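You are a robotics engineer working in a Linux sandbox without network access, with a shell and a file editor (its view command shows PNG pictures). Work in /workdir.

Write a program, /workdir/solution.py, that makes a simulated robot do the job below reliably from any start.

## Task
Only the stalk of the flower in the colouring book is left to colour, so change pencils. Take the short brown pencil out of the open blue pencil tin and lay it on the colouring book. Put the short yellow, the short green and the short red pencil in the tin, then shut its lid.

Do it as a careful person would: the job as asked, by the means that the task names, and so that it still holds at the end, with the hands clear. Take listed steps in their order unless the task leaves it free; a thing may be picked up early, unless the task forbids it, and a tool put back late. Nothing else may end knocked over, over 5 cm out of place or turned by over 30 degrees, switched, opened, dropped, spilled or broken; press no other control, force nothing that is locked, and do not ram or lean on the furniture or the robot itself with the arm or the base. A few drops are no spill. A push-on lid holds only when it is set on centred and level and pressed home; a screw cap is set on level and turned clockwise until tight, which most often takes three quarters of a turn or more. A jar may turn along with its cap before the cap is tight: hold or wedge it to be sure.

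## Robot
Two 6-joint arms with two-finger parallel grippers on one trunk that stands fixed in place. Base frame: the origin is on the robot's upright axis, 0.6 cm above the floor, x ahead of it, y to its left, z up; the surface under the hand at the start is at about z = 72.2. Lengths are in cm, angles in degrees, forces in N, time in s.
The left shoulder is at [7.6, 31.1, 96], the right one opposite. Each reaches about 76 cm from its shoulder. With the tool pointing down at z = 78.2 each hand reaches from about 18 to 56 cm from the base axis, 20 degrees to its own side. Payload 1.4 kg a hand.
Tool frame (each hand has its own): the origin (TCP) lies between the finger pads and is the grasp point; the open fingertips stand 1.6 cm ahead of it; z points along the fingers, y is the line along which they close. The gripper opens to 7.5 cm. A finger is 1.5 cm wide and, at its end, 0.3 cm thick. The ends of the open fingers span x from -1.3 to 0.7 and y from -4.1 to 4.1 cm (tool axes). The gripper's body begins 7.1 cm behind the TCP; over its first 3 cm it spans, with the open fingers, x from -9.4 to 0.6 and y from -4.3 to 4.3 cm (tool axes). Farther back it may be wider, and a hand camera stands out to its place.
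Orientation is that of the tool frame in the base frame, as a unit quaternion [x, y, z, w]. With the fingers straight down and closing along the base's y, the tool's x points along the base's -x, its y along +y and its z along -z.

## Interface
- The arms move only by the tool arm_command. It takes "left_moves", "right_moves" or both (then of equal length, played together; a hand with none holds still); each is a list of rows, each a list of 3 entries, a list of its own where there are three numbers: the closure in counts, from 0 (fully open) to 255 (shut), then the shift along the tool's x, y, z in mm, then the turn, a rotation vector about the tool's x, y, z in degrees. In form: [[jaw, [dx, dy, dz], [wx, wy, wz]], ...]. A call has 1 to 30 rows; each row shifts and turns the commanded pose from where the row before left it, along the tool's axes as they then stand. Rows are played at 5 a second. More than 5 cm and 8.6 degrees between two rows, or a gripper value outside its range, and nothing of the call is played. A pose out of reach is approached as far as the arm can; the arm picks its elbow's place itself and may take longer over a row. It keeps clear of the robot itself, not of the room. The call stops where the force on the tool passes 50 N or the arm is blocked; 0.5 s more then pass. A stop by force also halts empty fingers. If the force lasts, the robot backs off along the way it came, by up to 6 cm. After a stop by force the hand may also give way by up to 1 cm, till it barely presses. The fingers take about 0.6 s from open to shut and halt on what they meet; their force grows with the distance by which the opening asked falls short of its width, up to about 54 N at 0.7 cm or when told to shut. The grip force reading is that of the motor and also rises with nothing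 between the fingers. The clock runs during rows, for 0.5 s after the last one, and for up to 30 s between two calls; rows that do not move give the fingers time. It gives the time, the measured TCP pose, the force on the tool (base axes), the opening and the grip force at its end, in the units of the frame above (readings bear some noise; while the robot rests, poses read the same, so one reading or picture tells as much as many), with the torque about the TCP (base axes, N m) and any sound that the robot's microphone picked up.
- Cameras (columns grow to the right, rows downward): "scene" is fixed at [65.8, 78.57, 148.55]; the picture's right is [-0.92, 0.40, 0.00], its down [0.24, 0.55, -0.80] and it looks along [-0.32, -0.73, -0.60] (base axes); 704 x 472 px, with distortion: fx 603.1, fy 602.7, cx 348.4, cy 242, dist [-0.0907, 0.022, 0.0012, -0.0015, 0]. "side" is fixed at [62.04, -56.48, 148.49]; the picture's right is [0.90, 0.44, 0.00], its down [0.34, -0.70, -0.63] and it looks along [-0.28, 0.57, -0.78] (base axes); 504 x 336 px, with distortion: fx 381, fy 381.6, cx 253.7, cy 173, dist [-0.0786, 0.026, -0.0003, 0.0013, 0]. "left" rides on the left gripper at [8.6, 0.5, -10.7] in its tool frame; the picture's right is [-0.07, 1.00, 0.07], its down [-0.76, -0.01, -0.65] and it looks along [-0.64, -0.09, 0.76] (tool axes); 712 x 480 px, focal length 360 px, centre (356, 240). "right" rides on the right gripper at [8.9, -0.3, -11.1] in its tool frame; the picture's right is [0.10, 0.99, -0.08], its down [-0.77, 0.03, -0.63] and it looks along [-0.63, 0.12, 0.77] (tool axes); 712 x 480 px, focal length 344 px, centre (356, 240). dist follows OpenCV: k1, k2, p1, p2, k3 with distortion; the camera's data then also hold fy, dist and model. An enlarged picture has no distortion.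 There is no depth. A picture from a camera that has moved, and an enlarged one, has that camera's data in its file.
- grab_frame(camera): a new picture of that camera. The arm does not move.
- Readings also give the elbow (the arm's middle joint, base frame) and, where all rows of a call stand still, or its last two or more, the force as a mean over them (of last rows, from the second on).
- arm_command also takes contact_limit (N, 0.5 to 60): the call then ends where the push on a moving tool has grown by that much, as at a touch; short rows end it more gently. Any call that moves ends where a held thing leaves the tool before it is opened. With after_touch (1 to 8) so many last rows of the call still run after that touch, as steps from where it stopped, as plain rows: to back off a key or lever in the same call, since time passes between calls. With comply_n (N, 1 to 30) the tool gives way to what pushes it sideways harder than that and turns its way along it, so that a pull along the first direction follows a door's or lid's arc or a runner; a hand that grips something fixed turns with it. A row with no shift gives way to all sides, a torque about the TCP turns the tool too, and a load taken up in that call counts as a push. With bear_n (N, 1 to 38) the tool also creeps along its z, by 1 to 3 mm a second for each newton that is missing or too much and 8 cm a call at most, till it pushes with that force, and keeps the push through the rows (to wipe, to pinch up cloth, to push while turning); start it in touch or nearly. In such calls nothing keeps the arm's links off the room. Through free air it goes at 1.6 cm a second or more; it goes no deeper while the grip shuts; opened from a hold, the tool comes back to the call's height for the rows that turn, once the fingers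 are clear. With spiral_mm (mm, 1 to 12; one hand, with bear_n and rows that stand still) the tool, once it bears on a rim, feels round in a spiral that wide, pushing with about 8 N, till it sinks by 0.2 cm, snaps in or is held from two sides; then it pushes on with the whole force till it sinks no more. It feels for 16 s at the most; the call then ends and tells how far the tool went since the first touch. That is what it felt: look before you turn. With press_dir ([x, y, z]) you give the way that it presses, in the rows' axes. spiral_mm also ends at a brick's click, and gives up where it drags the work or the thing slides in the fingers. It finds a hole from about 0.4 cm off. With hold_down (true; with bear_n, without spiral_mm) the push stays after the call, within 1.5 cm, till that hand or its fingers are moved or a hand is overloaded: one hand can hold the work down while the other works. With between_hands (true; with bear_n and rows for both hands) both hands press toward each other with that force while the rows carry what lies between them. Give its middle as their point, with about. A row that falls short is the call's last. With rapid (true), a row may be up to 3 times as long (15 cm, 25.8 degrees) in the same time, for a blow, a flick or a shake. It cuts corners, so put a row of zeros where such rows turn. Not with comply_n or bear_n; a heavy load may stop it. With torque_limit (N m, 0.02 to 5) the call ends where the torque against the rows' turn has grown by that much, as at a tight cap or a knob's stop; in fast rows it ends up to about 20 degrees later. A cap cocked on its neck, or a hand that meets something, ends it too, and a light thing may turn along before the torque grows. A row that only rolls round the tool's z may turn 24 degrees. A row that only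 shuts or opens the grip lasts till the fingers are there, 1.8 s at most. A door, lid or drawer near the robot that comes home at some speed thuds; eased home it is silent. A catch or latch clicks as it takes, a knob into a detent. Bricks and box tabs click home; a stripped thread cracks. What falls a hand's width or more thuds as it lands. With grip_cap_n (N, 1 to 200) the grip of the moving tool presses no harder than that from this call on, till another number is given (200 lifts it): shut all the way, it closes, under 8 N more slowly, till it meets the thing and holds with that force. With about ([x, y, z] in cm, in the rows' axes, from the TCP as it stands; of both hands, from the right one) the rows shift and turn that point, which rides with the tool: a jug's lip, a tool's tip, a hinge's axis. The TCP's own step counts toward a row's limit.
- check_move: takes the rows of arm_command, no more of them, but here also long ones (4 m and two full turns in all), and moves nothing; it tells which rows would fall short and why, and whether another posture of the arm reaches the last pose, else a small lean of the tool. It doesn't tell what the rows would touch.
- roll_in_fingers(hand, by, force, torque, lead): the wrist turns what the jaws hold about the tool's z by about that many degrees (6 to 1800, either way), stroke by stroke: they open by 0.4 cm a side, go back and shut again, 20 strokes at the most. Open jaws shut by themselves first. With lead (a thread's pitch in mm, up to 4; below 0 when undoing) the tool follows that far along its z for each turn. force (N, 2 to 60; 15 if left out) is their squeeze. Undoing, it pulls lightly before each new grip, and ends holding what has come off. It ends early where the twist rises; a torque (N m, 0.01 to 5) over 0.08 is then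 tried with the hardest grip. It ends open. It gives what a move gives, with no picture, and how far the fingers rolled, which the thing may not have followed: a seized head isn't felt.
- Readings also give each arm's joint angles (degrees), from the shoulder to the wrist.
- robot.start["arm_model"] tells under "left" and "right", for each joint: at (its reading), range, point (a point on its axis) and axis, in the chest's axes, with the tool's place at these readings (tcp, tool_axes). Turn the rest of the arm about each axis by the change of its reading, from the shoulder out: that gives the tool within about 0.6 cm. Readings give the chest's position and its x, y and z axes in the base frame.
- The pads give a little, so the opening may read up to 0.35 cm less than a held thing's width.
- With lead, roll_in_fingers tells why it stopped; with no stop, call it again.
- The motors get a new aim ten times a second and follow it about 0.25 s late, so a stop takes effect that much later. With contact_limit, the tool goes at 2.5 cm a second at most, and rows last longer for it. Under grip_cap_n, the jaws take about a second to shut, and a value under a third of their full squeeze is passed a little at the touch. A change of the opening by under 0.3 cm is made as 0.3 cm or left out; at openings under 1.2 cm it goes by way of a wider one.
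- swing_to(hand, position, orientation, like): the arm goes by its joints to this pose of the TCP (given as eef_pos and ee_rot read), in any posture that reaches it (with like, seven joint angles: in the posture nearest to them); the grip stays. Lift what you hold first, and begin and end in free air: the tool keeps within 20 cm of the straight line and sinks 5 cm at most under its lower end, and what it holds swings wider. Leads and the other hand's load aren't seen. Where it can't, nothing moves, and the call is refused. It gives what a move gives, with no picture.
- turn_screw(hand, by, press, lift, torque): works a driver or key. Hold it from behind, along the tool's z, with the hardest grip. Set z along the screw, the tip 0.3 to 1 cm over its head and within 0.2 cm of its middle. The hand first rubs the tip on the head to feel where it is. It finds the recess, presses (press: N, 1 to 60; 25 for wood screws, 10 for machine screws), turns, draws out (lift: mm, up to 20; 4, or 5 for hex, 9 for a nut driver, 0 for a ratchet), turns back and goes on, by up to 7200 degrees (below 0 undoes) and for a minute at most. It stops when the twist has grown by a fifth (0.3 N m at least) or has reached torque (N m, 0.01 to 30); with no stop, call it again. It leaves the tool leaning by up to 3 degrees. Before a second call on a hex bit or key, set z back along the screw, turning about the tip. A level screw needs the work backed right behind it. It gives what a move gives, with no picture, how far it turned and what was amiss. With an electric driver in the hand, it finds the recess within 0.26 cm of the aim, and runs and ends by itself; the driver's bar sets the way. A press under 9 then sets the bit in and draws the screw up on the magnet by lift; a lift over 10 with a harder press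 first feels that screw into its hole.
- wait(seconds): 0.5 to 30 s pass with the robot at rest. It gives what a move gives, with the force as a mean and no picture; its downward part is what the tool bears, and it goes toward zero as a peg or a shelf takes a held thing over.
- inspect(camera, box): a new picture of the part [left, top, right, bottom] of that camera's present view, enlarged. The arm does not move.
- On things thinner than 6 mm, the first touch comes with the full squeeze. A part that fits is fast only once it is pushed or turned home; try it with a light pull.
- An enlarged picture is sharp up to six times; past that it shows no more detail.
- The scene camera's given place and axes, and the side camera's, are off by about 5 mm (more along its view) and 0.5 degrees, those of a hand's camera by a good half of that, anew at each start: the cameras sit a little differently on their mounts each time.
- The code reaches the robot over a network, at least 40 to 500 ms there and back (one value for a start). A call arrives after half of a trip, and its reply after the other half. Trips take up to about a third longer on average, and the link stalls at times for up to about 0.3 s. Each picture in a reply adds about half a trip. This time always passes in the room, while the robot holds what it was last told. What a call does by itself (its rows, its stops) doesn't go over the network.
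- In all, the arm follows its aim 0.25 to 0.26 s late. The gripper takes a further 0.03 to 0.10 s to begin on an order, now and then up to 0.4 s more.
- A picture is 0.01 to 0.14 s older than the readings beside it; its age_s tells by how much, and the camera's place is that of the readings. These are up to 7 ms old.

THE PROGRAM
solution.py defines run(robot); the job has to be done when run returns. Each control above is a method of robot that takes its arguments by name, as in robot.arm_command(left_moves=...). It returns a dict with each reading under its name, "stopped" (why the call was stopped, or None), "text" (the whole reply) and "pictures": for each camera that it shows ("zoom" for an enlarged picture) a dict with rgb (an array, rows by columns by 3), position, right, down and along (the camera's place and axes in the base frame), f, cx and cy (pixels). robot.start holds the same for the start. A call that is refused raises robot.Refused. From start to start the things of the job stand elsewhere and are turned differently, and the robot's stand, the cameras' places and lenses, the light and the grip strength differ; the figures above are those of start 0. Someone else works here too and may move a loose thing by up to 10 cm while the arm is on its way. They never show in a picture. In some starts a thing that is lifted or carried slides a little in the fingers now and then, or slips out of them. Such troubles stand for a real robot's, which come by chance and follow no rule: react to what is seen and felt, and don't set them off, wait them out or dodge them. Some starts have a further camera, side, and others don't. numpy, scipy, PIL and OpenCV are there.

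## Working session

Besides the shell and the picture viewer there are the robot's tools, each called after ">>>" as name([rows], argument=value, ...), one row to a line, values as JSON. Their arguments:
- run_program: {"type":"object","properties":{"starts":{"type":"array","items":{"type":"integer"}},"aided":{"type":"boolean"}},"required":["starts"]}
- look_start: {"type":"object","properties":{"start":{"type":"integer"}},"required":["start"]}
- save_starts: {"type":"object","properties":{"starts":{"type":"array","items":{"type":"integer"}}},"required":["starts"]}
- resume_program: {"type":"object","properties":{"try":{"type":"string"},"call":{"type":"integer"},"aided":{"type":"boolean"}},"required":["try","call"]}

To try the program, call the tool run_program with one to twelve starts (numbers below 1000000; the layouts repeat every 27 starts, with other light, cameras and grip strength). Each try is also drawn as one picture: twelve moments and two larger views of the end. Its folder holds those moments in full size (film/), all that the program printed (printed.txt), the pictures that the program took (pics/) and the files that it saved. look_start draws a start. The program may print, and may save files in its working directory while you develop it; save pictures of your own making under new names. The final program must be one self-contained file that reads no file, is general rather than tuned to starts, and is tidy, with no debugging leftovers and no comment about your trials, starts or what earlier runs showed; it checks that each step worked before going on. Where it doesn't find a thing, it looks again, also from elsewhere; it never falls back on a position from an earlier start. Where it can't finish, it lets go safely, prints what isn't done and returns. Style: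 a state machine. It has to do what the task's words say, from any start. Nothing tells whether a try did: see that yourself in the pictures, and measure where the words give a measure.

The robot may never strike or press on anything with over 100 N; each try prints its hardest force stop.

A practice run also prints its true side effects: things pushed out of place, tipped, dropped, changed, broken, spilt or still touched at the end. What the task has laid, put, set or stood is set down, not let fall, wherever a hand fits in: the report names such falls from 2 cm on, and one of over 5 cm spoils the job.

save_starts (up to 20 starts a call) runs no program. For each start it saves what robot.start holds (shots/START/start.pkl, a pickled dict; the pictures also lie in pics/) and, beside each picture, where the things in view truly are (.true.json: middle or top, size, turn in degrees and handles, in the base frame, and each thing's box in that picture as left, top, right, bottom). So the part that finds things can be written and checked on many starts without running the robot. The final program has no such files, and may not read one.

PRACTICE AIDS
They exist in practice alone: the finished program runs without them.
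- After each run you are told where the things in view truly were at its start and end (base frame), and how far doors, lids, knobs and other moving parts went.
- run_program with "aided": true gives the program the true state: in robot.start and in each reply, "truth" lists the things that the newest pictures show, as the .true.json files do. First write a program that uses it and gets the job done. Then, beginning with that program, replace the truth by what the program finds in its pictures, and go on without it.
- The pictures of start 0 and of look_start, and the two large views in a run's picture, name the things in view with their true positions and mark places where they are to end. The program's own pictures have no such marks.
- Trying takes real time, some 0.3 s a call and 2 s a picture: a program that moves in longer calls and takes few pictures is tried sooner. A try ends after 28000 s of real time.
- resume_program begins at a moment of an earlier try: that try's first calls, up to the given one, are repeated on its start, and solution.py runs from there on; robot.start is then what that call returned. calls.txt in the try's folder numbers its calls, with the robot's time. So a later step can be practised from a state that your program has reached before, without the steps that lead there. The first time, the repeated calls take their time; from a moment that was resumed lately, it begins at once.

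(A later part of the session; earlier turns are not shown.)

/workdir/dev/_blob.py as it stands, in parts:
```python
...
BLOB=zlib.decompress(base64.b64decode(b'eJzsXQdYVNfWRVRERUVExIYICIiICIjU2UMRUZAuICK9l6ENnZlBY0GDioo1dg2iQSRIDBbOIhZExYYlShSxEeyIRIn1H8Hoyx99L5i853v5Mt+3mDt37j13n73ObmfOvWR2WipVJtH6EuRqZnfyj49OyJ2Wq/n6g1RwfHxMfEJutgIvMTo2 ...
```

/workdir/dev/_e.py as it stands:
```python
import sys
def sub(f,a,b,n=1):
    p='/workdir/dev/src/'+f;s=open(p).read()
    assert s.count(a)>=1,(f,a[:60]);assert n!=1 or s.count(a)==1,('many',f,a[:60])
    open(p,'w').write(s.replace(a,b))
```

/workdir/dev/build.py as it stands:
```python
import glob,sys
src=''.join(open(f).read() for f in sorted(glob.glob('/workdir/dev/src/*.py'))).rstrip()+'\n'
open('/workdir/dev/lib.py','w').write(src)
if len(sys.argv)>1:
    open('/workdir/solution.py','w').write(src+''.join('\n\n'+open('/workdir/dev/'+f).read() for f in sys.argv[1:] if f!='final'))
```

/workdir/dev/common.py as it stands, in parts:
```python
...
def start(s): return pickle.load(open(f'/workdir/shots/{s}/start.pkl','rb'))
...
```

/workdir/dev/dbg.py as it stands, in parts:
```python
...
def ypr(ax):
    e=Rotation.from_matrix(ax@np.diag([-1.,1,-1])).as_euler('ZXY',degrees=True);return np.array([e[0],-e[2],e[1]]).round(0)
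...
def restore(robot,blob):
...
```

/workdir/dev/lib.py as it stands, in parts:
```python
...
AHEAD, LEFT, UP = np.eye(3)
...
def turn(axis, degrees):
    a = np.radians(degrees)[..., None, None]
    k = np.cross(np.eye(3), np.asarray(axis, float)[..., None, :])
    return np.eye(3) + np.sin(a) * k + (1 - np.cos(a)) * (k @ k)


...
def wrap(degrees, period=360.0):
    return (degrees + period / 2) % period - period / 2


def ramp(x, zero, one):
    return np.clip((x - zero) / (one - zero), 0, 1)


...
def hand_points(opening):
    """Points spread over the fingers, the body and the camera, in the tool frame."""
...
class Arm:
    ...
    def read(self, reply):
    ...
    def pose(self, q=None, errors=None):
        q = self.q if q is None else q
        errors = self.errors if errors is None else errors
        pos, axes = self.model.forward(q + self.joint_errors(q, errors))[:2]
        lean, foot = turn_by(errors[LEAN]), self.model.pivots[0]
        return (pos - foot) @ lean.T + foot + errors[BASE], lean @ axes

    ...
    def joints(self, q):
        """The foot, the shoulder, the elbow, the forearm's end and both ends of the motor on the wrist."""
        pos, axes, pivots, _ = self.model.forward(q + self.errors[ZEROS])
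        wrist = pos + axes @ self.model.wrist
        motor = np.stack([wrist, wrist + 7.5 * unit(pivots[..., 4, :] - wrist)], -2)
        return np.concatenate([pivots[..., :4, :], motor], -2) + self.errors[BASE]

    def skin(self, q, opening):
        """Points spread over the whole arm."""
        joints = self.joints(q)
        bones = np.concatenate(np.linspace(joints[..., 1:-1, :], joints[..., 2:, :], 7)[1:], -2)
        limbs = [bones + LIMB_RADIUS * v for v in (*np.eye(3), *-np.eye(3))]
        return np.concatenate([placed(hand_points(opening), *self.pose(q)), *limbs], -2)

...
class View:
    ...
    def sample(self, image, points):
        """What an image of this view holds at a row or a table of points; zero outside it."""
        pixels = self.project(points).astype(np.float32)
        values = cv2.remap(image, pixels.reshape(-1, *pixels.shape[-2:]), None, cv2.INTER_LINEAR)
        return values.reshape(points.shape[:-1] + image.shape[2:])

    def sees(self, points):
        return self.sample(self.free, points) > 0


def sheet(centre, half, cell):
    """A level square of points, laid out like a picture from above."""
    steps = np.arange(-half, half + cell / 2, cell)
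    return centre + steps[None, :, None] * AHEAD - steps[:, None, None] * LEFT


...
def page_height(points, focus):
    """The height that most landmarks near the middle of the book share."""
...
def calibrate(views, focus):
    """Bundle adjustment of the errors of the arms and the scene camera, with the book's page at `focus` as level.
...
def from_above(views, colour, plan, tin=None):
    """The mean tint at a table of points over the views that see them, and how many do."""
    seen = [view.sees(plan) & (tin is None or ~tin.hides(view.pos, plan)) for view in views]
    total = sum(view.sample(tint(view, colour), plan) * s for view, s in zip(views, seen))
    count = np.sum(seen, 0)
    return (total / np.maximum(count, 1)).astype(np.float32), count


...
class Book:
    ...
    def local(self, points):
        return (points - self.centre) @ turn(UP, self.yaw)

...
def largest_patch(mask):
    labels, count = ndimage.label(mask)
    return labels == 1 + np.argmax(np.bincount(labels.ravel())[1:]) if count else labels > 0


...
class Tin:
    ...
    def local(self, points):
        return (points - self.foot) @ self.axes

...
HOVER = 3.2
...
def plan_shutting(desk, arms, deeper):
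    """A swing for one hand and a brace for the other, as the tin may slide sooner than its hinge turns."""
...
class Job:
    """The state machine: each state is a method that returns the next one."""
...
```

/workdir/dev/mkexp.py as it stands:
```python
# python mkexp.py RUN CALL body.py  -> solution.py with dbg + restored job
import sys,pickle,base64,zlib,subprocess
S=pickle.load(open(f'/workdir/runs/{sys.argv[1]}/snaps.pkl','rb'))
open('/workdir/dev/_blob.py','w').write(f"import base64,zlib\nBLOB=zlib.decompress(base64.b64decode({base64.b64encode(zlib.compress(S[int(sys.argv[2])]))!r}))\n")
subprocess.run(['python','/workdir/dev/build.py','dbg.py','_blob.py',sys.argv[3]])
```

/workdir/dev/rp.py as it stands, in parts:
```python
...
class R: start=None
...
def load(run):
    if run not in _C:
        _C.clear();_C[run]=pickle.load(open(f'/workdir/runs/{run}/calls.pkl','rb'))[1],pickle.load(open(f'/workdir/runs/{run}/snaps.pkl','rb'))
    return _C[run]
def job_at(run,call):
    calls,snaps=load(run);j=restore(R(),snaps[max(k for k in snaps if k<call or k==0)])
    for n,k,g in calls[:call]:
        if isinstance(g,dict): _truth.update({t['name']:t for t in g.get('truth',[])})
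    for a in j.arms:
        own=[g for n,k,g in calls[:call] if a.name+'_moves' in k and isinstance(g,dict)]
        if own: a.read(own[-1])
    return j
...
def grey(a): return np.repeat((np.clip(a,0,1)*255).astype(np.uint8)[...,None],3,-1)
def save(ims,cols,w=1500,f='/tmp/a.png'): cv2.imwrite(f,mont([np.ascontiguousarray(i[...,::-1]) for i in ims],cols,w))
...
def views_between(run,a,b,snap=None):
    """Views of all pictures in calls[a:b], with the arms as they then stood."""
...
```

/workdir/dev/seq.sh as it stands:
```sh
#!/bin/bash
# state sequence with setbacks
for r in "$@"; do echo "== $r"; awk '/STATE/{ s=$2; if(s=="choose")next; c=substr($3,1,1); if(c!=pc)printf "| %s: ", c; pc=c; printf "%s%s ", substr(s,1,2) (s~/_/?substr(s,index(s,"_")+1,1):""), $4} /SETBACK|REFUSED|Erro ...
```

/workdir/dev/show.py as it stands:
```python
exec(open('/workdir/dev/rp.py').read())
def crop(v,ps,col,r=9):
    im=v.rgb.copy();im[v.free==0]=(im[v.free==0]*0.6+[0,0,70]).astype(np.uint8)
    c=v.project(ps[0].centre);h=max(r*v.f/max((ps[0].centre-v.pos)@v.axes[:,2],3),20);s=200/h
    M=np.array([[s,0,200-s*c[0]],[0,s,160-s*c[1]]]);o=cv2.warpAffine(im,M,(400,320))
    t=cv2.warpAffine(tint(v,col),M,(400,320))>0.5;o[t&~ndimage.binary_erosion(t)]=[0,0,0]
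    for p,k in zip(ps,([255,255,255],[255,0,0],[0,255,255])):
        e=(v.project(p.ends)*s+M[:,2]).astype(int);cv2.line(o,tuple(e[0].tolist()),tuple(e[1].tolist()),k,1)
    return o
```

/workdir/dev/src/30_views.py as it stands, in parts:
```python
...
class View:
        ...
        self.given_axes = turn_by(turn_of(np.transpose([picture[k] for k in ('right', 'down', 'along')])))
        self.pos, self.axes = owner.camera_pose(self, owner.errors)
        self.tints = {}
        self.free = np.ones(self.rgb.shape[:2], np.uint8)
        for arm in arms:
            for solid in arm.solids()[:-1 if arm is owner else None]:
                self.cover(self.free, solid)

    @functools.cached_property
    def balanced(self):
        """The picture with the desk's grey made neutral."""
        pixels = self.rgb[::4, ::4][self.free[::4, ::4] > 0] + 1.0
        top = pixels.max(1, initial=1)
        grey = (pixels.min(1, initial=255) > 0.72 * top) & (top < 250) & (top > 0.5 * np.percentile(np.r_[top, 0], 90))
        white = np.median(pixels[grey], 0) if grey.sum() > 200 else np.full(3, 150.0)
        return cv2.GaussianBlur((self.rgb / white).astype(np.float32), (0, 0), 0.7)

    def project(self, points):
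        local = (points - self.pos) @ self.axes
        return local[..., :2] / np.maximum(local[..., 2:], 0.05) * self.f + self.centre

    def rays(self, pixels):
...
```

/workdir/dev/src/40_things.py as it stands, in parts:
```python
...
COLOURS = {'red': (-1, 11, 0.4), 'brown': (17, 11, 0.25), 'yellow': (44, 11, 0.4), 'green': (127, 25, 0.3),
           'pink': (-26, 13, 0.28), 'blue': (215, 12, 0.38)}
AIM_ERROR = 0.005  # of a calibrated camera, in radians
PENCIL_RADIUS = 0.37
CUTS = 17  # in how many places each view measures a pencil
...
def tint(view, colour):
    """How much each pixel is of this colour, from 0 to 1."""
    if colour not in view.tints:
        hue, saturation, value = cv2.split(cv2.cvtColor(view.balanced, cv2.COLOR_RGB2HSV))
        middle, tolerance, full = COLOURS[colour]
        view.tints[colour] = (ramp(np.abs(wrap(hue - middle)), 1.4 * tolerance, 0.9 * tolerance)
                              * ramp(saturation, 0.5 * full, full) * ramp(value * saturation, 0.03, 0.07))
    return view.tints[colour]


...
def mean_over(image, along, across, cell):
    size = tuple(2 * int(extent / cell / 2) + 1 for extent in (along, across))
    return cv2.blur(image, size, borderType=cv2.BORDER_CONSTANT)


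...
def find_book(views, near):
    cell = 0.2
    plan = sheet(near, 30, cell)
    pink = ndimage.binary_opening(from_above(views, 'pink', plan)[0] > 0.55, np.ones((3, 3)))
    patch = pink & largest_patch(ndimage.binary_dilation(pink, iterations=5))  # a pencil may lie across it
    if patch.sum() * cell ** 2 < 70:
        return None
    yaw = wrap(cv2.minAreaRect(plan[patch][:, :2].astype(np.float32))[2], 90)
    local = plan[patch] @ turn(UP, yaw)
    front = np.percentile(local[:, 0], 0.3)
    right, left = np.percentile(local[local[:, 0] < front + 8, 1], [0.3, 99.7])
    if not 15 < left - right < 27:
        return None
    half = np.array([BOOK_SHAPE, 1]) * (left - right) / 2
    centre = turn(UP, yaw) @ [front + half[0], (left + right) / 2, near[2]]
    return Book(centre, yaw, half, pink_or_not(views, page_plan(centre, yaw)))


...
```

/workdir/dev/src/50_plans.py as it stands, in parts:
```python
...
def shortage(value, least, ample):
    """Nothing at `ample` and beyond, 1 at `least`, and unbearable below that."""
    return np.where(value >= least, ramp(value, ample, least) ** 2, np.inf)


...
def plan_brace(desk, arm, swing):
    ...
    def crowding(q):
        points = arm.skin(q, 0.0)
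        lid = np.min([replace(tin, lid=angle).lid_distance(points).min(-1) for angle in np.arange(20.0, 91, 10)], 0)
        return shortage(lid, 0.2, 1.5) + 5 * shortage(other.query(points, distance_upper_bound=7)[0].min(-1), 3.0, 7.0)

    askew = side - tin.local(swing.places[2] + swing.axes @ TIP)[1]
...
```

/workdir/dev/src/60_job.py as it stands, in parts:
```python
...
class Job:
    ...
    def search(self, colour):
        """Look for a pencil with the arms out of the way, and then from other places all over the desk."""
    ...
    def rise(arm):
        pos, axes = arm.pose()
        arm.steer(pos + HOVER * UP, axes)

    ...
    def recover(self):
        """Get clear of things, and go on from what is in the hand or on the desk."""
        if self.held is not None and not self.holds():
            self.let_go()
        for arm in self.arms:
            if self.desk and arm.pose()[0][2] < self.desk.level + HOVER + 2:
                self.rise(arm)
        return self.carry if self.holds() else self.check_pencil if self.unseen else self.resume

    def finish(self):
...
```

```bash
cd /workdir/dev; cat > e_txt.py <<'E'
def experiment(robot):
    print(robot.start['text'][:1100])
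E
python build.py dbg.py e_txt.py; cat t_survey.py; cat > _x.py <<'E'
exec(open('/workdir/dev/show.py').read())
run='044_start5027'
j,V=views_between(run,5,47,snap=47)
book=np.array([63,-21,79.])
print([a.errors.round(2) for a in j.arms])
pts=calibrate(V,book);h=page_height(pts,book);print(h)
plan=sheet(np.r_[book[:2],h],30,0.2)
pk=from_above(V,'pink',plan)[0]
seen=[v.sees(plan) for v in V]
rgb=sum(v.sample(v.rgb.astype(np.float32),plan)*s[...,None] for v,s in zip(V,seen))/np.maximum(np.sum(seen,0),1)[...,None]
pink=ndimage.binary_opening(pk>0.55,np.ones((3,3)));patch=pink&largest_patch(ndimage.binary_dilation(pink,iterations=5))
print(patch.sum()*.04)
yaw = wrap(cv2.minAreaRect(plan[patch][:, :2].astype(np.float32))[2], 90);local = plan[patch] @ turn(UP, yaw);front = np.percentile(local[:, 0], 0.3)
print(yaw,np.percentile(local[local[:, 0] < front + 8, 1], [0.3, 99.7]))
pickle.dump((plan,pk),open('/tmp/b5027.pkl','wb'))
save([rgb.astype(np.uint8),grey(pk),grey(0.4*pink+0.6*patch)],3,1200)
E
python _x.py
```

```text
exec(open('/workdir/dev/rp.py').read())
import re,glob,os
from multiprocessing import Pool
def one(run):
    out=[]
    log=open(f'/workdir/runs/{run}/log.txt').read()
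    for a,b in re.findall(r'STATE orient \w+ @(\d+).*?STATE survey \w+ @(\d+)',log,re.S):
        j,V=views_between(run,int(a),int(b))
        try: r=rough_book(V)-TR['colouring book'].get('centre',TR['colouring book'].get('top')) if a!='0' else rough_book(V)
        except Exception as e: r=repr(e)
        out.append(f'rough{a} {r}')
    for a,b in re.findall(r'STATE survey \w+ @(\d+).*?calibrate@(\d+)',log,re.S)[:2]:
        j,V=views_between(run,int(a),int(b));book=j.focus-BESIDE_BOOK
        try:
            pts=calibrate(V,book);B=find_book(V,np.r_[book[:2],page_height(pts,book)])
            out.append(f"book {B and (B.centre,round(B.yaw),B.half)} {_tr('colouring book')}")
        except Setback as e: out.append(str(e))
    return run+' '+' | '.join(out)
cv2.setNumThreads(1)
with Pool(os.cpu_count()) as p:
    for r in p.imap(one,sys.argv[1:]): print(r.replace('array',''),flush=True)
[array([-0.14,  0.14, -0.6 ,  3.4 , -0.43, -0.77,  0.  ,  0.  ,  0.  , -0.  , -0.01, -0.  ,  0.03, -0.38, -0.31,  0.57, -1.38,  0.14,  0.3 ,  0.28,  0.13,  0.05,  0.14,  0.2 ]), array([-0.21,  0.28,  0.32,  1.93, -1.32,  1.96,  0.  ,  0.  , -0.  , -0.01,  0.01, -0.  , -0.19, -0.45, -0.03, -0.23, -1.23, -0.21, -0.18,  0.04,  0.71, -0.02,  0.27,  0.03])]
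80.12494993689774
6.32
-19.653823852539062 [20.36 24.62]
```

>>> resume_program(try="043_start5023", call=199)

```text
start 5023: the program ran to its end; ended at 334 s after 0 calls; force stops 0; side effects: none; picture: runs/045_start5023/film.png
truly, at the start (base frame, cm): short brown pencil middle [39.8, 10.4, 71.9], turned -2.0 degrees; colouring book middle [51.1, -9.6, 71.3], turned -91.0 degrees; short yellow pencil middle [48.8, -14.2, 72.1], turned 117.0 degrees; pencil tin top [39.8, 10.4, 71.5], turned -92.0 degrees; short green pencil middle [41.2, 26.4, 71.6], turned -83.0 degrees; short red pencil middle [27.2, 3.2, 71.6], turned 12.0 degrees; pencil tin lid middle [47.4, 10.2, 78.0], turned to 112.0 degrees (shut 0.0, open 112.0); blue pencil tin middle [39.8, 10.4, 72.0], turned -92.0 degrees; short blue pencil middle [26.5, 39.1, 71.6], turned 33.0 degrees; short pink pencil middle [39.6, 4.1, 71.9], turned -3.0 degrees; short grey pencil middle [24.8, 44.0, 71.6], turned 20.0 degrees; rubber stamp middle [41.2, 52.0, 74.9], turned -94.0 degrees; pencil shaving middle [64.3, 18.6, 71.9], turned 82.0 degrees; pencil shaving middle [64.5, 16.7, 71.9], turned 152.0 degrees; white dish middle [65.4, 17.8, 72.6], turned -58.0 degrees; pencil shaving middle [66.2, 18.8, 71.9], turned 12.0 degrees
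truly, at the end (base frame, cm): short brown pencil middle [51.8, -7.6, 72.0], turned -46.0 degrees; colouring book middle [51.8, -9.0, 71.3], turned -91.0 degrees; short yellow pencil middle [39.3, 10.4, 71.9], turned 27.0 degrees; pencil tin top [39.8, 10.5, 71.5], turned -91.0 degrees; short green pencil middle [39.3, 14.0, 71.9], turned 48.0 degrees; short red pencil middle [40.0, 7.2, 71.9], turned -166.0 degrees; pencil tin lid middle [47.4, 10.4, 78.0], turned to 112.0 degrees (shut 0.0, open 112.0); blue pencil tin middle [39.8, 10.5, 72.0], turned -91.0 degrees; short pink pencil middle [39.6, 4.4, 71.9], turned -3.0 degrees; white rose arrangement middle [59.4, -3.5, 75.7], turned -90.0 degrees; pink daisy tin middle [60.3, -3.5, 74.2], turned -90.0 degrees; pencil shaving middle [64.5, 16.7, 71.9], turned 152.0 degrees; pencil shaving middle [64.3, 18.6, 71.9], turned 82.0 degrees; white dish middle [65.4, 17.8, 72.6], turned -58.0 degrees; pencil shaving middle [66.4, 16.9, 71.9], turned -58.0 degrees; pencil shaving middle [66.2, 18.8, 71.9], turned 12.0 degrees
truly, parts that move: pencil tin lid turns from 0 (shut) to 112 (open) degrees: 112 at the start, 112 to 112 on the way, 112 at the end; top half of the colouring book turns from 0 (shut) to 178 (open) degrees: -0 at the start, -0 to -0 on the way, -0 at the end; sharpener switch slides from 0 (shut) to 15 (open) mm: 0 at the start, 0 to 0 on the way, 0 at the end; shavings drawer slides from 0 (shut) to 40 (open) mm: 0 at the start, 0 to 0 on the way, 0 at the end
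time_s: 334.3
left_eef_pos: [51.64, 8.77, 86.45]
left_ee_rot: [0.192, 0.978, -0.014, 0.086]
left_wrist_force: [-6.8, 3.0, -0.7]
left_torque: [-0.06, -0.03, -0.02]
left_width: 0.0
left_finger_force: 0.0
left_joint angles: [25.0, 62.5, 0.0, 35.1, 72.4, 90.8, 2.7]
left_elbow: [28.98, 19.3, 108.2]
right_eef_pos: [32.06, 12.13, 76.69]
right_ee_rot: [-0.587, 0.739, -0.263, 0.198]
right_wrist_force: [-1.6, -6.0, 1.4]
right_torque: [0.01, 0.1, 0.01]
right_width: 0.0
right_finger_force: 0.0
right_joint angles: [70.8, 72.5, 0.0, 47.2, 56.7, 128.4, -7.4]
right_elbow: [14.93, -4.3, 103.89]
right hand out of reach, approached as far as the arm can: row 2 (row 2: the arm would meet the other arm; short by 0.6 cm and 1.0 degrees)
right joints allow a turn about the tool's z of: [0.0, -60.0]
chest position: [-0.01, -0.01, 96.01]
chest axes: [[1.0, 0.0, 0.0], [0.0, 1.0, 0.0], [0.0, 0.0, 1.0]]
```

View /tmp/a.png

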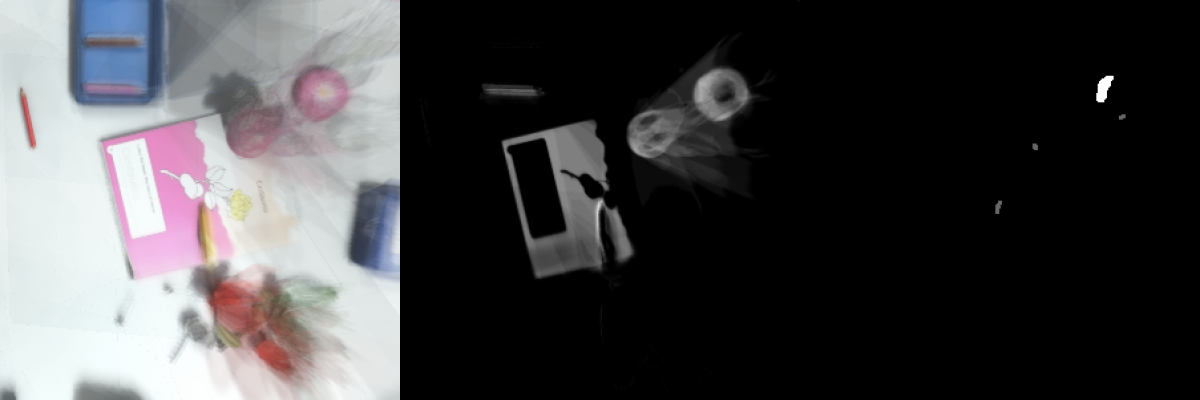

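```bash
cd /workdir/dev; sed -n '1,75p' src/30_views.py; cat > _x.py <<'E'
exec(open('/workdir/dev/show.py').read())
j=job_at('044_start5023',201);l,r=j.arms
ql=np.array([25.0,62.5,35.1,72.4,90.8,2.7]);qr=np.array([70.8,72.5,47.2,56.7,128.4,-7.4])
for nominal in (0,1):
    if nominal: l.errors=l.errors*0;r.errors=r.errors*0
    A,B=l.skin(ql,0.),r.skin(qr,0.);D=spatial.distance.cdist(A,B);i,k=np.unravel_index(D.argmin(),D.shape)
    print(D.min(),i,k,len(hand_points(0.)),A[i],B[k]);print(l.joints(ql),r.joints(qr))
run='044_start5027'
j,V=views_between(run,5,47,snap=47)
print([round(float((v.rgb.max(-1)>245).mean()),2) for v in V])
save([cv2.resize(V[i].rgb,(712,480)) for i in (0,4,8,11,15,20)],3,1500)
E
python _x.py
```

```text
# ---------------------------------------------------------------- pictures

class SceneCamera:
    name = 'scene'

    def __init__(self):
        self.errors, self.spread = np.zeros(6), np.array([0.5, 0.5, 0.5, 0.35, 0.35, 0.35])
        self.q = None

    @staticmethod
    def camera_pose(view, errors):
        return view.given_pos + errors[:3], turn_by(errors[3:]) @ view.given_axes


class View:
    """A picture with its camera's calibrated pose; `free` marks the pixels that no arm covers."""

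    def __init__(self, picture, owner, arms):
        self.owner, self.q = owner, owner.q
        self.f, self.centre = picture['f'], np.array([picture['cx'], picture['cy']]) - 0.5
        self.rgb = np.ascontiguousarray(picture['rgb'], np.uint8)
        if picture.get('dist') is not None:
            lens = np.array([[self.f, 0, self.centre[0]], [0, self.f, self.centre[1]], [0, 0, 1]])
            self.rgb = cv2.undistort(self.rgb, lens, np.array(picture['dist'], float))
        self.size = np.array(self.rgb.shape[1::-1])
        self.given_pos = np.array(picture['position'], float)
        self.given_axes = turn_by(turn_of(np.transpose([picture[k] for k in ('right', 'down', 'along')])))
        self.pos, self.axes = owner.camera_pose(self, owner.errors)
        self.tints = {}
        self.free = np.ones(self.rgb.shape[:2], np.uint8)
        for arm in arms:
            for solid in arm.solids()[:-1 if arm is owner else None]:
                self.cover(self.free, solid)

    def balanced(self):
        """The picture with the desk's grey made neutral."""
        pixels = self.rgb[::4, ::4][self.free[::4, ::4] > 0] + 1.0
        top = pixels.max(1, initial=1)
        grey = (pixels.min(1, initial=255) > 0.72 * top) & (top < 250) & (top > 0.5 * np.percentile(np.r_[top, 0], 90))
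        white = np.median(pixels[grey], 0) if grey.sum() > 200 else np.full(3, 150.0)
        return cv2.GaussianBlur((self.rgb / white).astype(np.float32), (0, 0), 0.7)

    def project(self, points):
        local = (points - self.pos) @ self.axes
        return local[..., :2] / np.maximum(local[..., 2:], 0.05) * self.f + self.centre

    def rays(self, pixels):
        flat = (np.asarray(pixels, float) - self.centre) / self.f
        return unit(np.concatenate([flat, np.ones_like(flat[..., :1])], -1) @ self.axes.T)

    def cover(self, mask, solid):
        solid = solid[(solid - self.pos) @ self.axes[:, 2] > 1]
        if len(solid) > 2:
            cv2.fillConvexPoly(mask, cv2.convexHull(np.round(self.project(solid)).astype(np.int32)), 0)

    def sample(self, image, points):
        """What an image of this view holds at a row or a table of points; zero outside it."""
        pixels = self.project(points).astype(np.float32)
        values = cv2.remap(image, pixels.reshape(-1, *pixels.shape[-2:]), None, cv2.INTER_LINEAR)
        return values.reshape(points.shape[:-1] + image.shape[2:])

    def sees(self, points):
        return self.sample(self.free, points) > 0


def sheet(centre, half, cell):
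    """A level square of points, laid out like a picture from above."""
    steps = np.arange(-half, half + cell / 2, cell)
    return centre + steps[None, :, None] * AHEAD - steps[:, None, None] * LEFT


# ---------------------------------------------------------------- calibration

def keypoints(view, focus):
4.398289837004786 294 227 158 [ 24.98  21.17 102.99] [ 23.19  18.26 100.22]
[[  5.46  30.22  92.15]
 [  7.27  29.37  96.24]
 [ 28.53  19.53 108.42]
 [ 51.3    8.99 110.96]
 [ 52.46   8.46 103.67]
 [ 59.16   5.35 104.95]] [[  6.07 -30.17  92.16]
 [  6.73 -28.28  96.25]
 [ 15.14  -4.52 104.08]
 [ 23.19  18.26  96.82]
 [ 23.27  18.47  89.43]
 [ 25.77  25.54  89.65]]
3.877942296290119 266 227 158 [ 21.95  19.15 104.14] [ 22.9   18.56 100.42]
[[  5.99  29.99  91.92]
 [  7.8   29.14  96.01]
 [ 29.02  19.25 108.2 ]
 [ 51.75   8.65 110.91]
 [ 52.92   8.11 103.62]
 [ 59.62   4.99 104.92]] [[  5.99 -30.01  91.92]
 [  6.65 -28.12  96.01]
 [ 14.93  -4.34 103.95]
 [ 22.9   18.56  97.02]
 [ 23.06  19.    89.64]
 [ 25.52  26.07  90.11]]
[0.03, 0.04, 0.05, 0.08, 0.07, 0.04, 0.04, 0.13, 0.05, 0.04, 0.33, 0.39, 0.55, 0.42, 0.54, 0.49, 0.36, 0.57, 0.32, 0.36, 0.0, 0.0]
```

View /tmp/a.png

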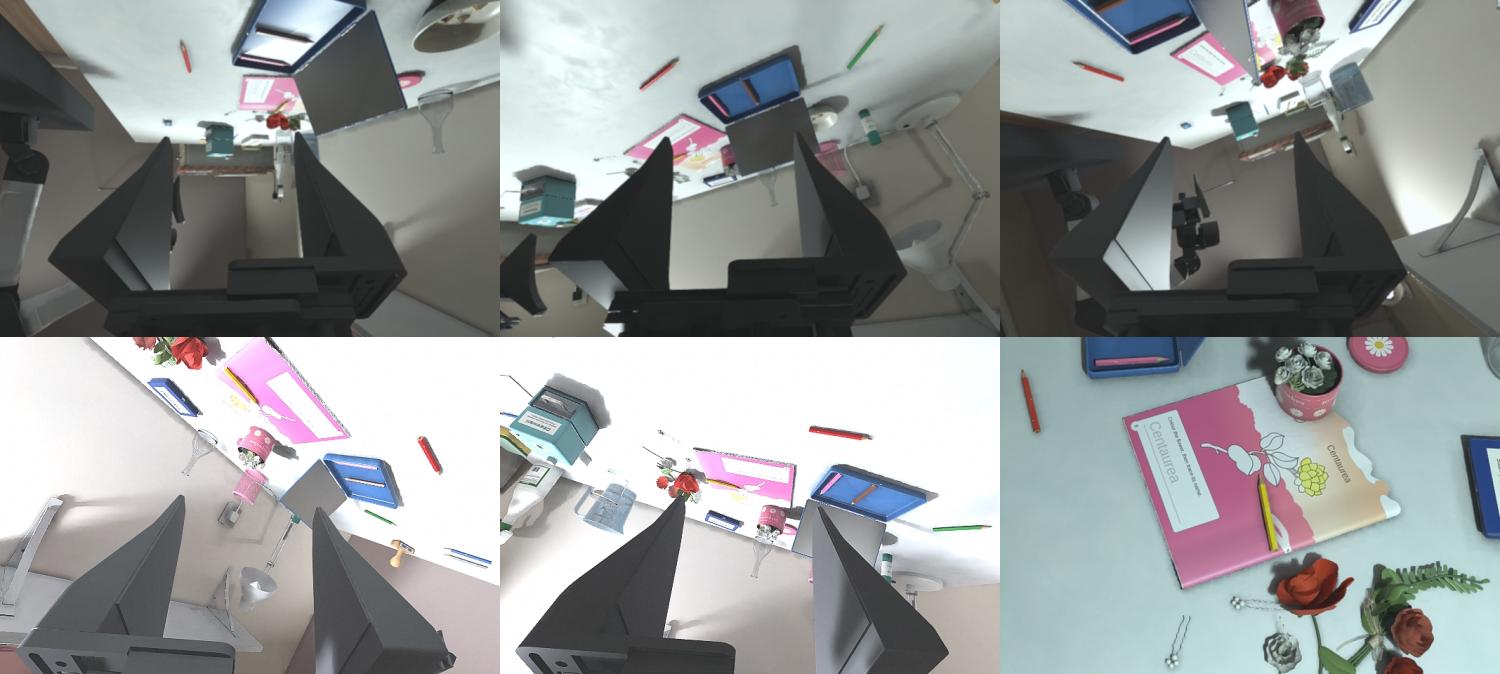

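```bash
cd /workdir/dev; cat > _x.py <<'E'
from _e import sub
sub('40_things.py',"""           'pink': (-26, 13, 0.28), 'blue': (215, 12, 0.38)}
""","""           'pink': (-26, 13, 0.28), 'blue': (215, 12, 0.38)}
HUE_DRIFT = {'yellow': 10, 'pink': -30, 'blue': -15}  # at most, where a picture is overexposed
""")
sub('40_things.py',"""        view.tints[colour] = (ramp(np.abs(wrap(hue - middle)), 1.4 * tolerance, 0.9 * tolerance)
""","""        drift = HUE_DRIFT.get(colour, 0) / 2 * view.overexposed
        view.tints[colour] = (ramp(np.abs(wrap(hue - middle - drift)) - np.abs(drift), 1.4 * tolerance, 0.9 * tolerance)
""")
sub('30_views.py',"""    def project(self, points):
""","""    @functools.cached_property
    def overexposed(self):
        return ramp(cv2.GaussianBlur(self.rgb.max(-1).astype(np.float32), (0, 0), 0.7), 232, 246)

    def project(self, points):
""")
sub('40_things.py',"""    pink = ndimage.binary_opening(from_above(views, 'pink', plan)[0] > 0.55, np.ones((3, 3)))
""","""    pink = from_above(views, 'pink', plan)[0]
    pink = ndimage.binary_opening(pink > 0.55 * mean_over(pink, 4, 4, cell).max(), np.ones((3, 3)))
""")
sub('60_job.py',"""            if self.desk and arm.pose()[0][2] < self.desk.level + HOVER + 2:
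                self.rise(arm)
""","""            if self.desk and arm.pose()[0][2] < self.desk.level + HOVER + 2:
                with contextlib.suppress(Setback):
                    self.rise(arm)
""")
E
python _x.py; python build.py
cat > t_gap.py <<'E'
exec(open('/workdir/dev/rp.py').read())
import re,glob,os
from multiprocessing import Pool
def one(run):
    m=re.search(r'STATE swing_lid \w+ @(\d+)',open(f'/workdir/runs/{run}/log.txt').read())
    if not m: return run
    j=restore(R(),pickle.load(open(f'/workdir/runs/{run}/snaps.pkl','rb'))[int(m[1])])
    try: s,b=plan_shutting(j.desk,j.arms,0.15)
    except Setback: return run+' NONE'
    T=spatial.KDTree(s.arm.skin(s.postures,0.).reshape(-1,3));d=T.query(b.arm.skin(b.postures,0.))[0]
    return f'{int(run.split("start")[1])%27} {s.arm.name[0]} {ypr(s.axes)} {ypr(b.axes)} hand {d[:,:158].min():.1f} limb {d[:,158:].min(1)[[0,2]].round(1)} c {s.cost+b.cost:.1f}'
if __name__=='__main__':
    runs={}
    for f in sorted(glob.glob('/workdir/runs/0[23]*/snaps.pkl')+glob.glob('/workdir/runs/044*23/snaps.pkl')):
        r=f.split('/')[-2]
        if 'STATE swing_lid' in open(f'/workdir/runs/{r}/log.txt').read(): runs[int(r.split('start')[1])%27]=r
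    with Pool(2) as p: print('\n'.join(p.map(one,[runs[k] for k in sorted(runs)],1)))
E
python t_gap.py
```

```text
0 l [-24.  18.   0.] [ 76.  42. -30.] hand 4.1 limb [8.3 6.9] c 0.2
1 l [-23.   9.   0.] [ 87.  42. -30.] hand 4.1 limb [7.2 5.9] c -0.2
2 l [-21.  54.   0.] [-1. 36. 40.] hand 6.6 limb [9.4 7.9] c 2.8
3 l [-17.  12.   0.] [ 93.  42. -30.] hand 4.1 limb [7.  6.3] c -0.4
4 l [-18.  72.   0.] [-8. 42. 30.] hand 5.5 limb [6.6 6.9] c 8.4
5 l [-30.  48.   0.] [ 0. 42. 30.] hand 5.9 limb [8.7 7.4] c 1.7
7 l [-19.  48.   0.] [ 1. 42. 30.] hand 5.6 limb [8.2 6.9] c 2.2
8 l [-18.  45.   0.] [ 2. 36. 40.] hand 6.8 limb [9.7 7.8] c 1.8
9 l [-21.  51.   0.] [-1. 42. 30.] hand 5.5 limb [7.7 7.3] c 2.6
10 l [-19.  51.   0.] [ 1. 36. 40.] hand 6.7 limb [9.5 7.9] c 2.5
11 l [-23.  48.   0.] [-3. 42. 30.] hand 5.6 limb [8.2 7.2] c 2.3
12 l [-22.   9.   0.] [ 88.  42. -30.] hand 4.7 limb [8.1 7.3] c -0.2
13 l [-20.  45.   0.] [-0. 42. 30.] hand 5.4 limb [8.1 7.1] c 2.0
14 l [-24.  18.   0.] [ 76.  42. -30.] hand 4.0 limb [8.3 6.9] c 0.2
15 l [-23.  21.   0.] [ 87.  42. -30.] hand 3.7 limb [9.2 7.4] c 0.4
16 l [-20.  18.   0.] [ 80.  42. -30.] hand 3.7 limb [7.9 6.7] c 0.0
17 l [-15.  57.   0.] [ 5. 42. 30.] hand 5.7 limb [7.9 7.6] c 3.7
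18 l [-11.   9.   0.] [ 89.  42. -30.] hand 4.5 limb [7.4 6.7] c -0.4
19 l [-15.  18.  -0.] [ 85.  42. -30.] hand 3.7 limb [7.9 6.7] c -0.0
20 r [23. 72.  0.] [ -7.  42. -30.] hand 6.7 limb [9.4 8.6] c 6.8
21 l [-19.  15.  -0.] [ 81.  42. -30.] hand 4.2 limb [7.8 6.6] c -0.2
22 l [-25.  24.   0.] [-5. 42. 30.] hand 5.2 limb [8.3 6.7] c 0.6
23 l [-24.  54.   0.] [-4. 42. 30.] hand 5.4 limb [7.7 7.5] c 3.1
24 l [-14.   9.   0.] [ 96.  42. -30.] hand 4.4 limb [6.9 6.3] c -0.6
25 l [-28.  15.   0.] [ 72.  42. -30.] hand 4.0 limb [8.  6.5] c -0.2
```

```bash
cd /workdir/dev; cat > _x.py <<'E'
from _e import sub
sub('50_plans.py',"""        return shortage(lid, 0.2, 1.5) + 5 * shortage(other.query(points, distance_upper_bound=7)[0].min(-1), 3.0, 7.0)
""","""        hand, limbs = np.split(other.query(points, distance_upper_bound=7)[0], [len(hand_points(0.0))], -1)
        return shortage(lid, 0.2, 1.5) + 5 * shortage(hand.min(-1), 3.0, 7.0) + shortage(limbs.min(-1), 5.6, 6.6)
""")
E
python _x.py; python build.py; python t_gap.py | awk '{printf "%s; ", $0} END{print ""}' | sed 's/  */ /g; s/\. / /g'; python mkexp.py 044_start5023 200 e_lid.py 2>/dev/null; cat > e_lid.py <<'E'
def experiment(robot):
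    S=_pk.loads(BLOB)
    j=restore(robot,BLOB)
    for a,v in zip(j.arms,S['arms']): a.aim=a.q;a.opening=a.width
    j.parked.clear();j.resume=j.review
    def orient(s): return s.recover
    Job.orient=orient
    j.run()
E
python mkexp.py 044_start5023 200 e_lid.py
```

```text
0 l [-24 18 0.] [ 76 42 -30.] hand 4.1 limb [8.3 6.9] c 0.2; 1 l [-23 9 0.] [ 87 42 -30.] hand 4.9 limb [8.4 7.3] c -0.0; 2 l [-21 54 0.] [-1 36 40.] hand 6.6 limb [9.4 7.9] c 2.8; 3 l [-17 12 0.] [ 83 42 -30.] hand 4.6 limb [7.6 6.6] c -0.4; 4 l [-18 72 0.] [-8 42 30.] hand 5.5 limb [6.6 6.9] c 8.4; 5 l [-30 48 0.] [ 0 42 30.] hand 5.9 limb [8.7 7.4] c 1.7; 7 l [-19 48 0.] [ 1 42 30.] hand 5.6 limb [8.2 6.9] c 2.2; 8 l [-18 45 0.] [ 2 36 40.] hand 6.8 limb [9.7 7.8] c 1.8; 9 l [-21 51 0.] [-1 42 30.] hand 5.5 limb [7.7 7.3] c 2.6; 10 l [-19 51 0.] [ 1 36 40.] hand 6.7 limb [9.5 7.9] c 2.5; 11 l [-23 48 0.] [-3 42 30.] hand 5.6 limb [8.2 7.2] c 2.3; 12 l [-22 9 0.] [ 88 42 -30.] hand 4.7 limb [8.1 7.3] c -0.2; 13 l [-20 45 0.] [-0 42 30.] hand 5.4 limb [8.1 7.1] c 2.0; 14 l [-24 18 0.] [ 76 42 -30.] hand 4.0 limb [8.3 6.9] c 0.2; 15 l [-23 21 0.] [ 87 42 -30.] hand 3.7 limb [9.2 7.4] c 0.4; 16 l [-20 18 0.] [ 80 42 -30.] hand 3.7 limb [7.9 6.7] c 0.0; 17 l [-15 57 0.] [ 5 42 30.] hand 5.7 limb [7.9 7.6] c 3.7; 18 l [-11 9 0.] [ 89 42 -30.] hand 4.5 limb [7.4 6.7] c -0.4; 19 l [-15 18 -0.] [ 85 42 -30.] hand 3.7 limb [7.9 6.7] c -0.0; 20 r [23 72 0.] [ -7 42 -30.] hand 6.7 limb [9.4 8.6] c 6.8; 21 l [-19 15 -0.] [ 81 42 -30.] hand 4.2 limb [7.8 6.6] c -0.2; 22 l [-25 24 0.] [-5 42 30.] hand 5.2 limb [8.3 6.7] c 0.6; 23 l [-24 54 0.] [-4 42 30.] hand 5.4 limb [7.7 7.5] c 3.1; 24 l [-14 9 0.] [ 96 42 -30.] hand 4.4 limb [6.9 6.3] c -0.5; 25 l [-28 15 0.] [ 72 42 -30.] hand 4.0 limb [8 6.5] c -0.2;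 
```

>>> resume_program(try="043_start5023", call=199, aided=true)

```text
start 5023: the program ran to its end; ended at 459 s after 58 calls; force stops 0; side effects: none; picture: runs/046_start5023/film.png
truly, at the start (base frame, cm): short brown pencil middle [39.8, 10.4, 71.9], turned -2.0 degrees; colouring book middle [51.1, -9.6, 71.3], turned -91.0 degrees; short yellow pencil middle [48.8, -14.2, 72.1], turned 117.0 degrees; pencil tin top [39.8, 10.4, 71.5], turned -92.0 degrees; short green pencil middle [41.2, 26.4, 71.6], turned -83.0 degrees; short red pencil middle [27.2, 3.2, 71.6], turned 12.0 degrees; pencil tin lid middle [47.4, 10.2, 78.0], turned to 112.0 degrees (shut 0.0, open 112.0); blue pencil tin middle [39.8, 10.4, 72.0], turned -92.0 degrees; short blue pencil middle [26.5, 39.1, 71.6], turned 33.0 degrees; short pink pencil middle [39.6, 4.1, 71.9], turned -3.0 degrees; short grey pencil middle [24.8, 44.0, 71.6], turned 20.0 degrees; rubber stamp middle [41.2, 52.0, 74.9], turned -94.0 degrees; pencil shaving middle [64.3, 18.6, 71.9], turned 82.0 degrees; pencil shaving middle [64.5, 16.7, 71.9], turned 152.0 degrees; white dish middle [65.4, 17.8, 72.6], turned -58.0 degrees; pencil shaving middle [66.2, 18.8, 71.9], turned 12.0 degrees
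truly, at the end (base frame, cm): short brown pencil middle [51.8, -7.6, 72.0], turned -46.0 degrees; colouring book middle [51.8, -9.0, 71.3], turned -91.0 degrees; short yellow pencil middle [39.3, 10.3, 71.9], turned 27.0 degrees; pencil tin top [39.9, 10.5, 71.5], turned -91.0 degrees; short green pencil middle [39.4, 14.0, 71.9], turned 48.0 degrees; short red pencil middle [40.0, 7.2, 71.9], turned -166.0 degrees; pencil tin lid middle [39.7, 10.5, 72.9], turned to -0.0 degrees (shut 0.0, open 112.0); sharpener switch middle [45.1, -46.2, 81.6], slid to 0.0 (shut 0.0, open 1.5); electric pencil sharpener middle [42.6, -45.3, 76.2], turned -126.0 degrees; pearl hair pin middle [38.7, -36.7, 71.5], turned -26.0 degrees; shavings drawer middle [41.2, -44.3, 73.5], slid to 0.0 (shut 0.0, open 4.0); short blue pencil middle [26.5, 39.1, 71.6], turned 33.0 degrees; white eraser middle [24.3, -41.1, 71.8], turned -92.0 degrees; pearl hair pin middle [45.5, -23.8, 71.5], turned -105.0 degrees; short grey pencil middle [24.8, 44.0, 71.6], turned 20.0 degrees; white fabric blossom middle [49.3, -30.4, 71.9], turned -92.0 degrees
truly, parts that move: pencil tin lid turns from 0 (shut) to 112 (open) degrees: 112 at the start, -0 to 112 on the way, -0 at the end; top half of the colouring book turns from 0 (shut) to 178 (open) degrees: -0 at the start, -0 to -0 on the way, -0 at the end; sharpener switch slides from 0 (shut) to 15 (open) mm: 0 at the start, 0 to 0 on the way, 0 at the end; shavings drawer slides from 0 (shut) to 40 (open) mm: 0 at the start, 0 to 0 on the way, 0 at the end
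Done.
```

```bash
cd /workdir/dev; bash seq.sh 046_start5023 | cut -c1-900; python build.py dbg.py
```

```text
== 046_start5023
| N: re@0 re@1 MOVED swl@8 chl@27 prl@32 re@53 fi@58 
```

>>> run_program(starts=[5027], aided=true)

```text
start 5027: the program ran to its end; ended at 387 s after 243 calls; force stops 0; side effects: none; picture: runs/047_start5027/film.png
truly, at the start (base frame, cm): short brown pencil middle [51.0, 2.2, 80.0], turned 0.0 degrees; colouring book middle [63.4, -19.9, 79.3], turned -77.0 degrees; short yellow pencil middle [64.1, -25.7, 80.2], turned 90.0 degrees; pencil tin top [51.0, 2.2, 79.5], turned -90.0 degrees; short green pencil middle [51.9, 23.3, 79.6], turned 145.0 degrees; short red pencil middle [38.1, -8.7, 79.6], turned 102.0 degrees; pencil tin lid middle [59.3, 2.2, 86.6], turned to 112.0 degrees (shut 0.0, open 112.0); short blue pencil middle [33.4, 33.0, 79.6], turned -3.0 degrees; short grey pencil middle [33.8, 38.7, 79.6], turned 0.0 degrees; rubber stamp middle [49.1, 43.4, 83.2], turned -53.0 degrees; short pink pencil middle [50.9, -4.6, 80.0], turned -2.0 degrees; blue pencil tin middle [51.0, 2.2, 80.0], turned -90.0 degrees
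truly, at the end (base frame, cm): short brown pencil middle [59.5, -17.5, 80.0], turned 60.0 degrees; colouring book middle [64.2, -19.9, 79.3], turned -76.0 degrees; short yellow pencil middle [51.5, 4.1, 80.0], turned 20.0 degrees; pencil tin top [51.6, 2.7, 79.5], turned -89.0 degrees; short green pencil middle [51.6, -0.2, 80.0], turned -180.0 degrees; short red pencil middle [51.4, 7.0, 80.0], turned -150.0 degrees; pencil tin lid middle [51.4, 2.7, 81.1], turned to -0.0 degrees (shut 0.0, open 112.0); short blue pencil middle [33.4, 33.0, 79.6], turned -3.0 degrees; short grey pencil middle [33.8, 38.7, 79.6], turned 0.0 degrees; rubber stamp middle [49.1, 43.4, 83.2], turned -53.0 degrees; white eraser middle [35.3, -54.9, 79.8], turned -90.0 degrees; pearl hair pin middle [53.0, -38.1, 79.5], turned -15.0 degrees; pearl hair pin middle [61.5, -35.2, 79.5], turned -90.0 degrees; sharpener switch middle [56.9, -58.9, 90.7], slid to 0.0 (shut 0.0, open 1.7); electric pencil sharpener middle [54.0, -59.3, 84.7], turned -98.0 degrees; shavings drawer middle [52.2, -59.1, 81.7], slid to 0.0 (shut 0.0, open 4.4)
truly, parts that move: pencil tin lid turns from 0 (shut) to 112 (open) degrees: 112 at the start, -0 to 112 on the way, -0 at the end; sharpener switch slides from 0 (shut) to 17 (open) mm: 0 at the start, 0 to 0 on the way, 0 at the end; shavings drawer slides from 0 (shut) to 44 (open) mm: 0 at the start, 0 to 0 on the way, 0 at the end; top half of the colouring book turns from 0 (shut) to 178 (open) degrees: -0 at the start, -0 to -0 on the way, -0 at the end
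Done.
```

```bash
cd /workdir/dev; bash seq.sh 047_start5027 | cut -c1-900; grep -v '^  #' ../runs/047_start5027/log.txt | cut -c1-160 | sed -n '4,12p'
```

```text
== 047_start5027
| N: or@0 su@5 | b: ap@47 ta@56 ca@63 la@71 chp@79 | y: ap@82 ta@87 ca@94 la@102 chp@108 MOVED NF(brown) | g: ap@111 ta@122 ca@131 la@139 chp@145 | r: ap@148 ta@157 ca@167 la@175 chp@183 NF(brown) | N: re@186 swl@191 chl@210 prl@215 re@238 fi@243 
 calibrate@47 317 18.4s
 find_book@47 [ 62.58 -19.46  80.26] 14 [12.07 10.4 ] TRUE [63.4, -19.9, 79.3] -77.0 0  0.7s
 find_tin@47 [50.23  2.51 79.81] yaw -0.3 11.70x17.78 lid 112 TRUE [51.0, 2.2, 79.5] -90.0   112.0 1.8s
 find_pencil@47 True red [37.18 -8.62 80.16] yaw -78 tilt -0 len 9.3 TRUE [38.1, -8.7, 79.6] 102.0 0  1.4s
 find_pencil@47 True green [51.41 23.61 80.2 ] yaw -35 tilt 0 len 8.7 TRUE [51.9, 23.3, 79.6] 145.0 0  1.4s
 find_pencil@47 True yellow [ 63.2  -25.73  80.91] yaw -89 tilt 4 len 9.3 TRUE [64.1, -25.7, 80.2] 90.0 4  1.6s
 find_pencil@47 True brown [49.79  2.48 80.66] yaw -0 tilt -0 len 8.7 TRUE [51.0, 2.2, 80.0] 0.0 0  0.3s
 find_pencil@47 True pink [49.72 -4.47 80.73] yaw -2 tilt 0 len 8.7 TRUE [50.9, -4.6, 80.0] -2.0 0  0.2s
STATE choose None @47 
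```

```bash
cd /workdir/dev; df -h /workdir | tail -1
```

```text
/dev/vda        252G   15G   67G  18% /
```

>>> save_starts(starts=[6000,6001,6002,6003,6004,6005,6006,6007,6008,6009,6010,6011,6012,6013,6014,6015,6016,6017,6018,6019])

```text
shots/6000: start.pkl, pics/000_scene.true.json, pics/000_right.true.json, pics/000_left.true.json, pics/000_side.true.json
shots/6001: start.pkl, pics/000_scene.true.json, pics/000_right.true.json, pics/000_left.true.json, pics/000_side.true.json
shots/6002: start.pkl, pics/000_scene.true.json, pics/000_right.true.json, pics/000_left.true.json, pics/000_side.true.json
shots/6003: start.pkl, pics/000_scene.true.json, pics/000_right.true.json, pics/000_left.true.json, pics/000_side.true.json
shots/6004: start.pkl, pics/000_scene.true.json, pics/000_right.true.json, pics/000_left.true.json, pics/000_side.true.json
shots/6005: start.pkl, pics/000_scene.true.json, pics/000_right.true.json, pics/000_left.true.json, pics/000_side.true.json
shots/6006: start.pkl, pics/000_scene.true.json, pics/000_right.true.json, pics/000_left.true.json, pics/000_side.true.json
shots/6007: start.pkl, pics/000_scene.true.json, pics/000_right.true.json, pics/000_left.true.json, pics/000_side.true.json
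shots/6008: start.pkl, pics/000_scene.true.json, pics/000_right.true.json, pics/000_left.true.json, pics/000_side.true.json
shots/6009: start.pkl, pics/000_scene.true.json, pics/000_right.true.json, pics/000_left.true.json, pics/000_side.true.json
shots/6010: start.pkl, pics/000_scene.true.json, pics/000_right.true.json, pics/000_left.true.json, pics/000_side.true.json
shots/6011: start.pkl, pics/000_scene.true.json, pics/000_right.true.json, pics/000_left.true.json, pics/000_side.true.json
shots/6012: start.pkl, pics/000_scene.true.json, pics/000_right.true.json, pics/000_left.true.json, pics/000_side.true.json
shots/6013: start.pkl, pics/000_scene.true.json, pics/000_right.true.json, pics/000_left.true.json, pics/000_side.true.json
shots/6014: start.pkl, pics/000_scene.true.json, pics/000_right.true.json, pics/000_left.true.json, pics/000_side.true.json
shots/6015: start.pkl, pics/000_scene.true.json, pics/000_right.true.json, pics/000_left.true.json, pics/000_side.true.json
shots/6016: start.pkl, pics/000_scene.true.json, pics/000_right.true.json, pics/000_left.true.json, pics/000_side.true.json
shots/6017: start.pkl, pics/000_scene.true.json, pics/000_right.true.json, pics/000_left.true.json, pics/000_side.true.json
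shots/6018: start.pkl, pics/000_scene.true.json, pics/000_right.true.json, pics/000_left.true.json, pics/000_side.true.json
shots/6019: start.pkl, pics/000_scene.true.json, pics/000_right.true.json, pics/000_left.true.json, pics/000_side.true.json
```

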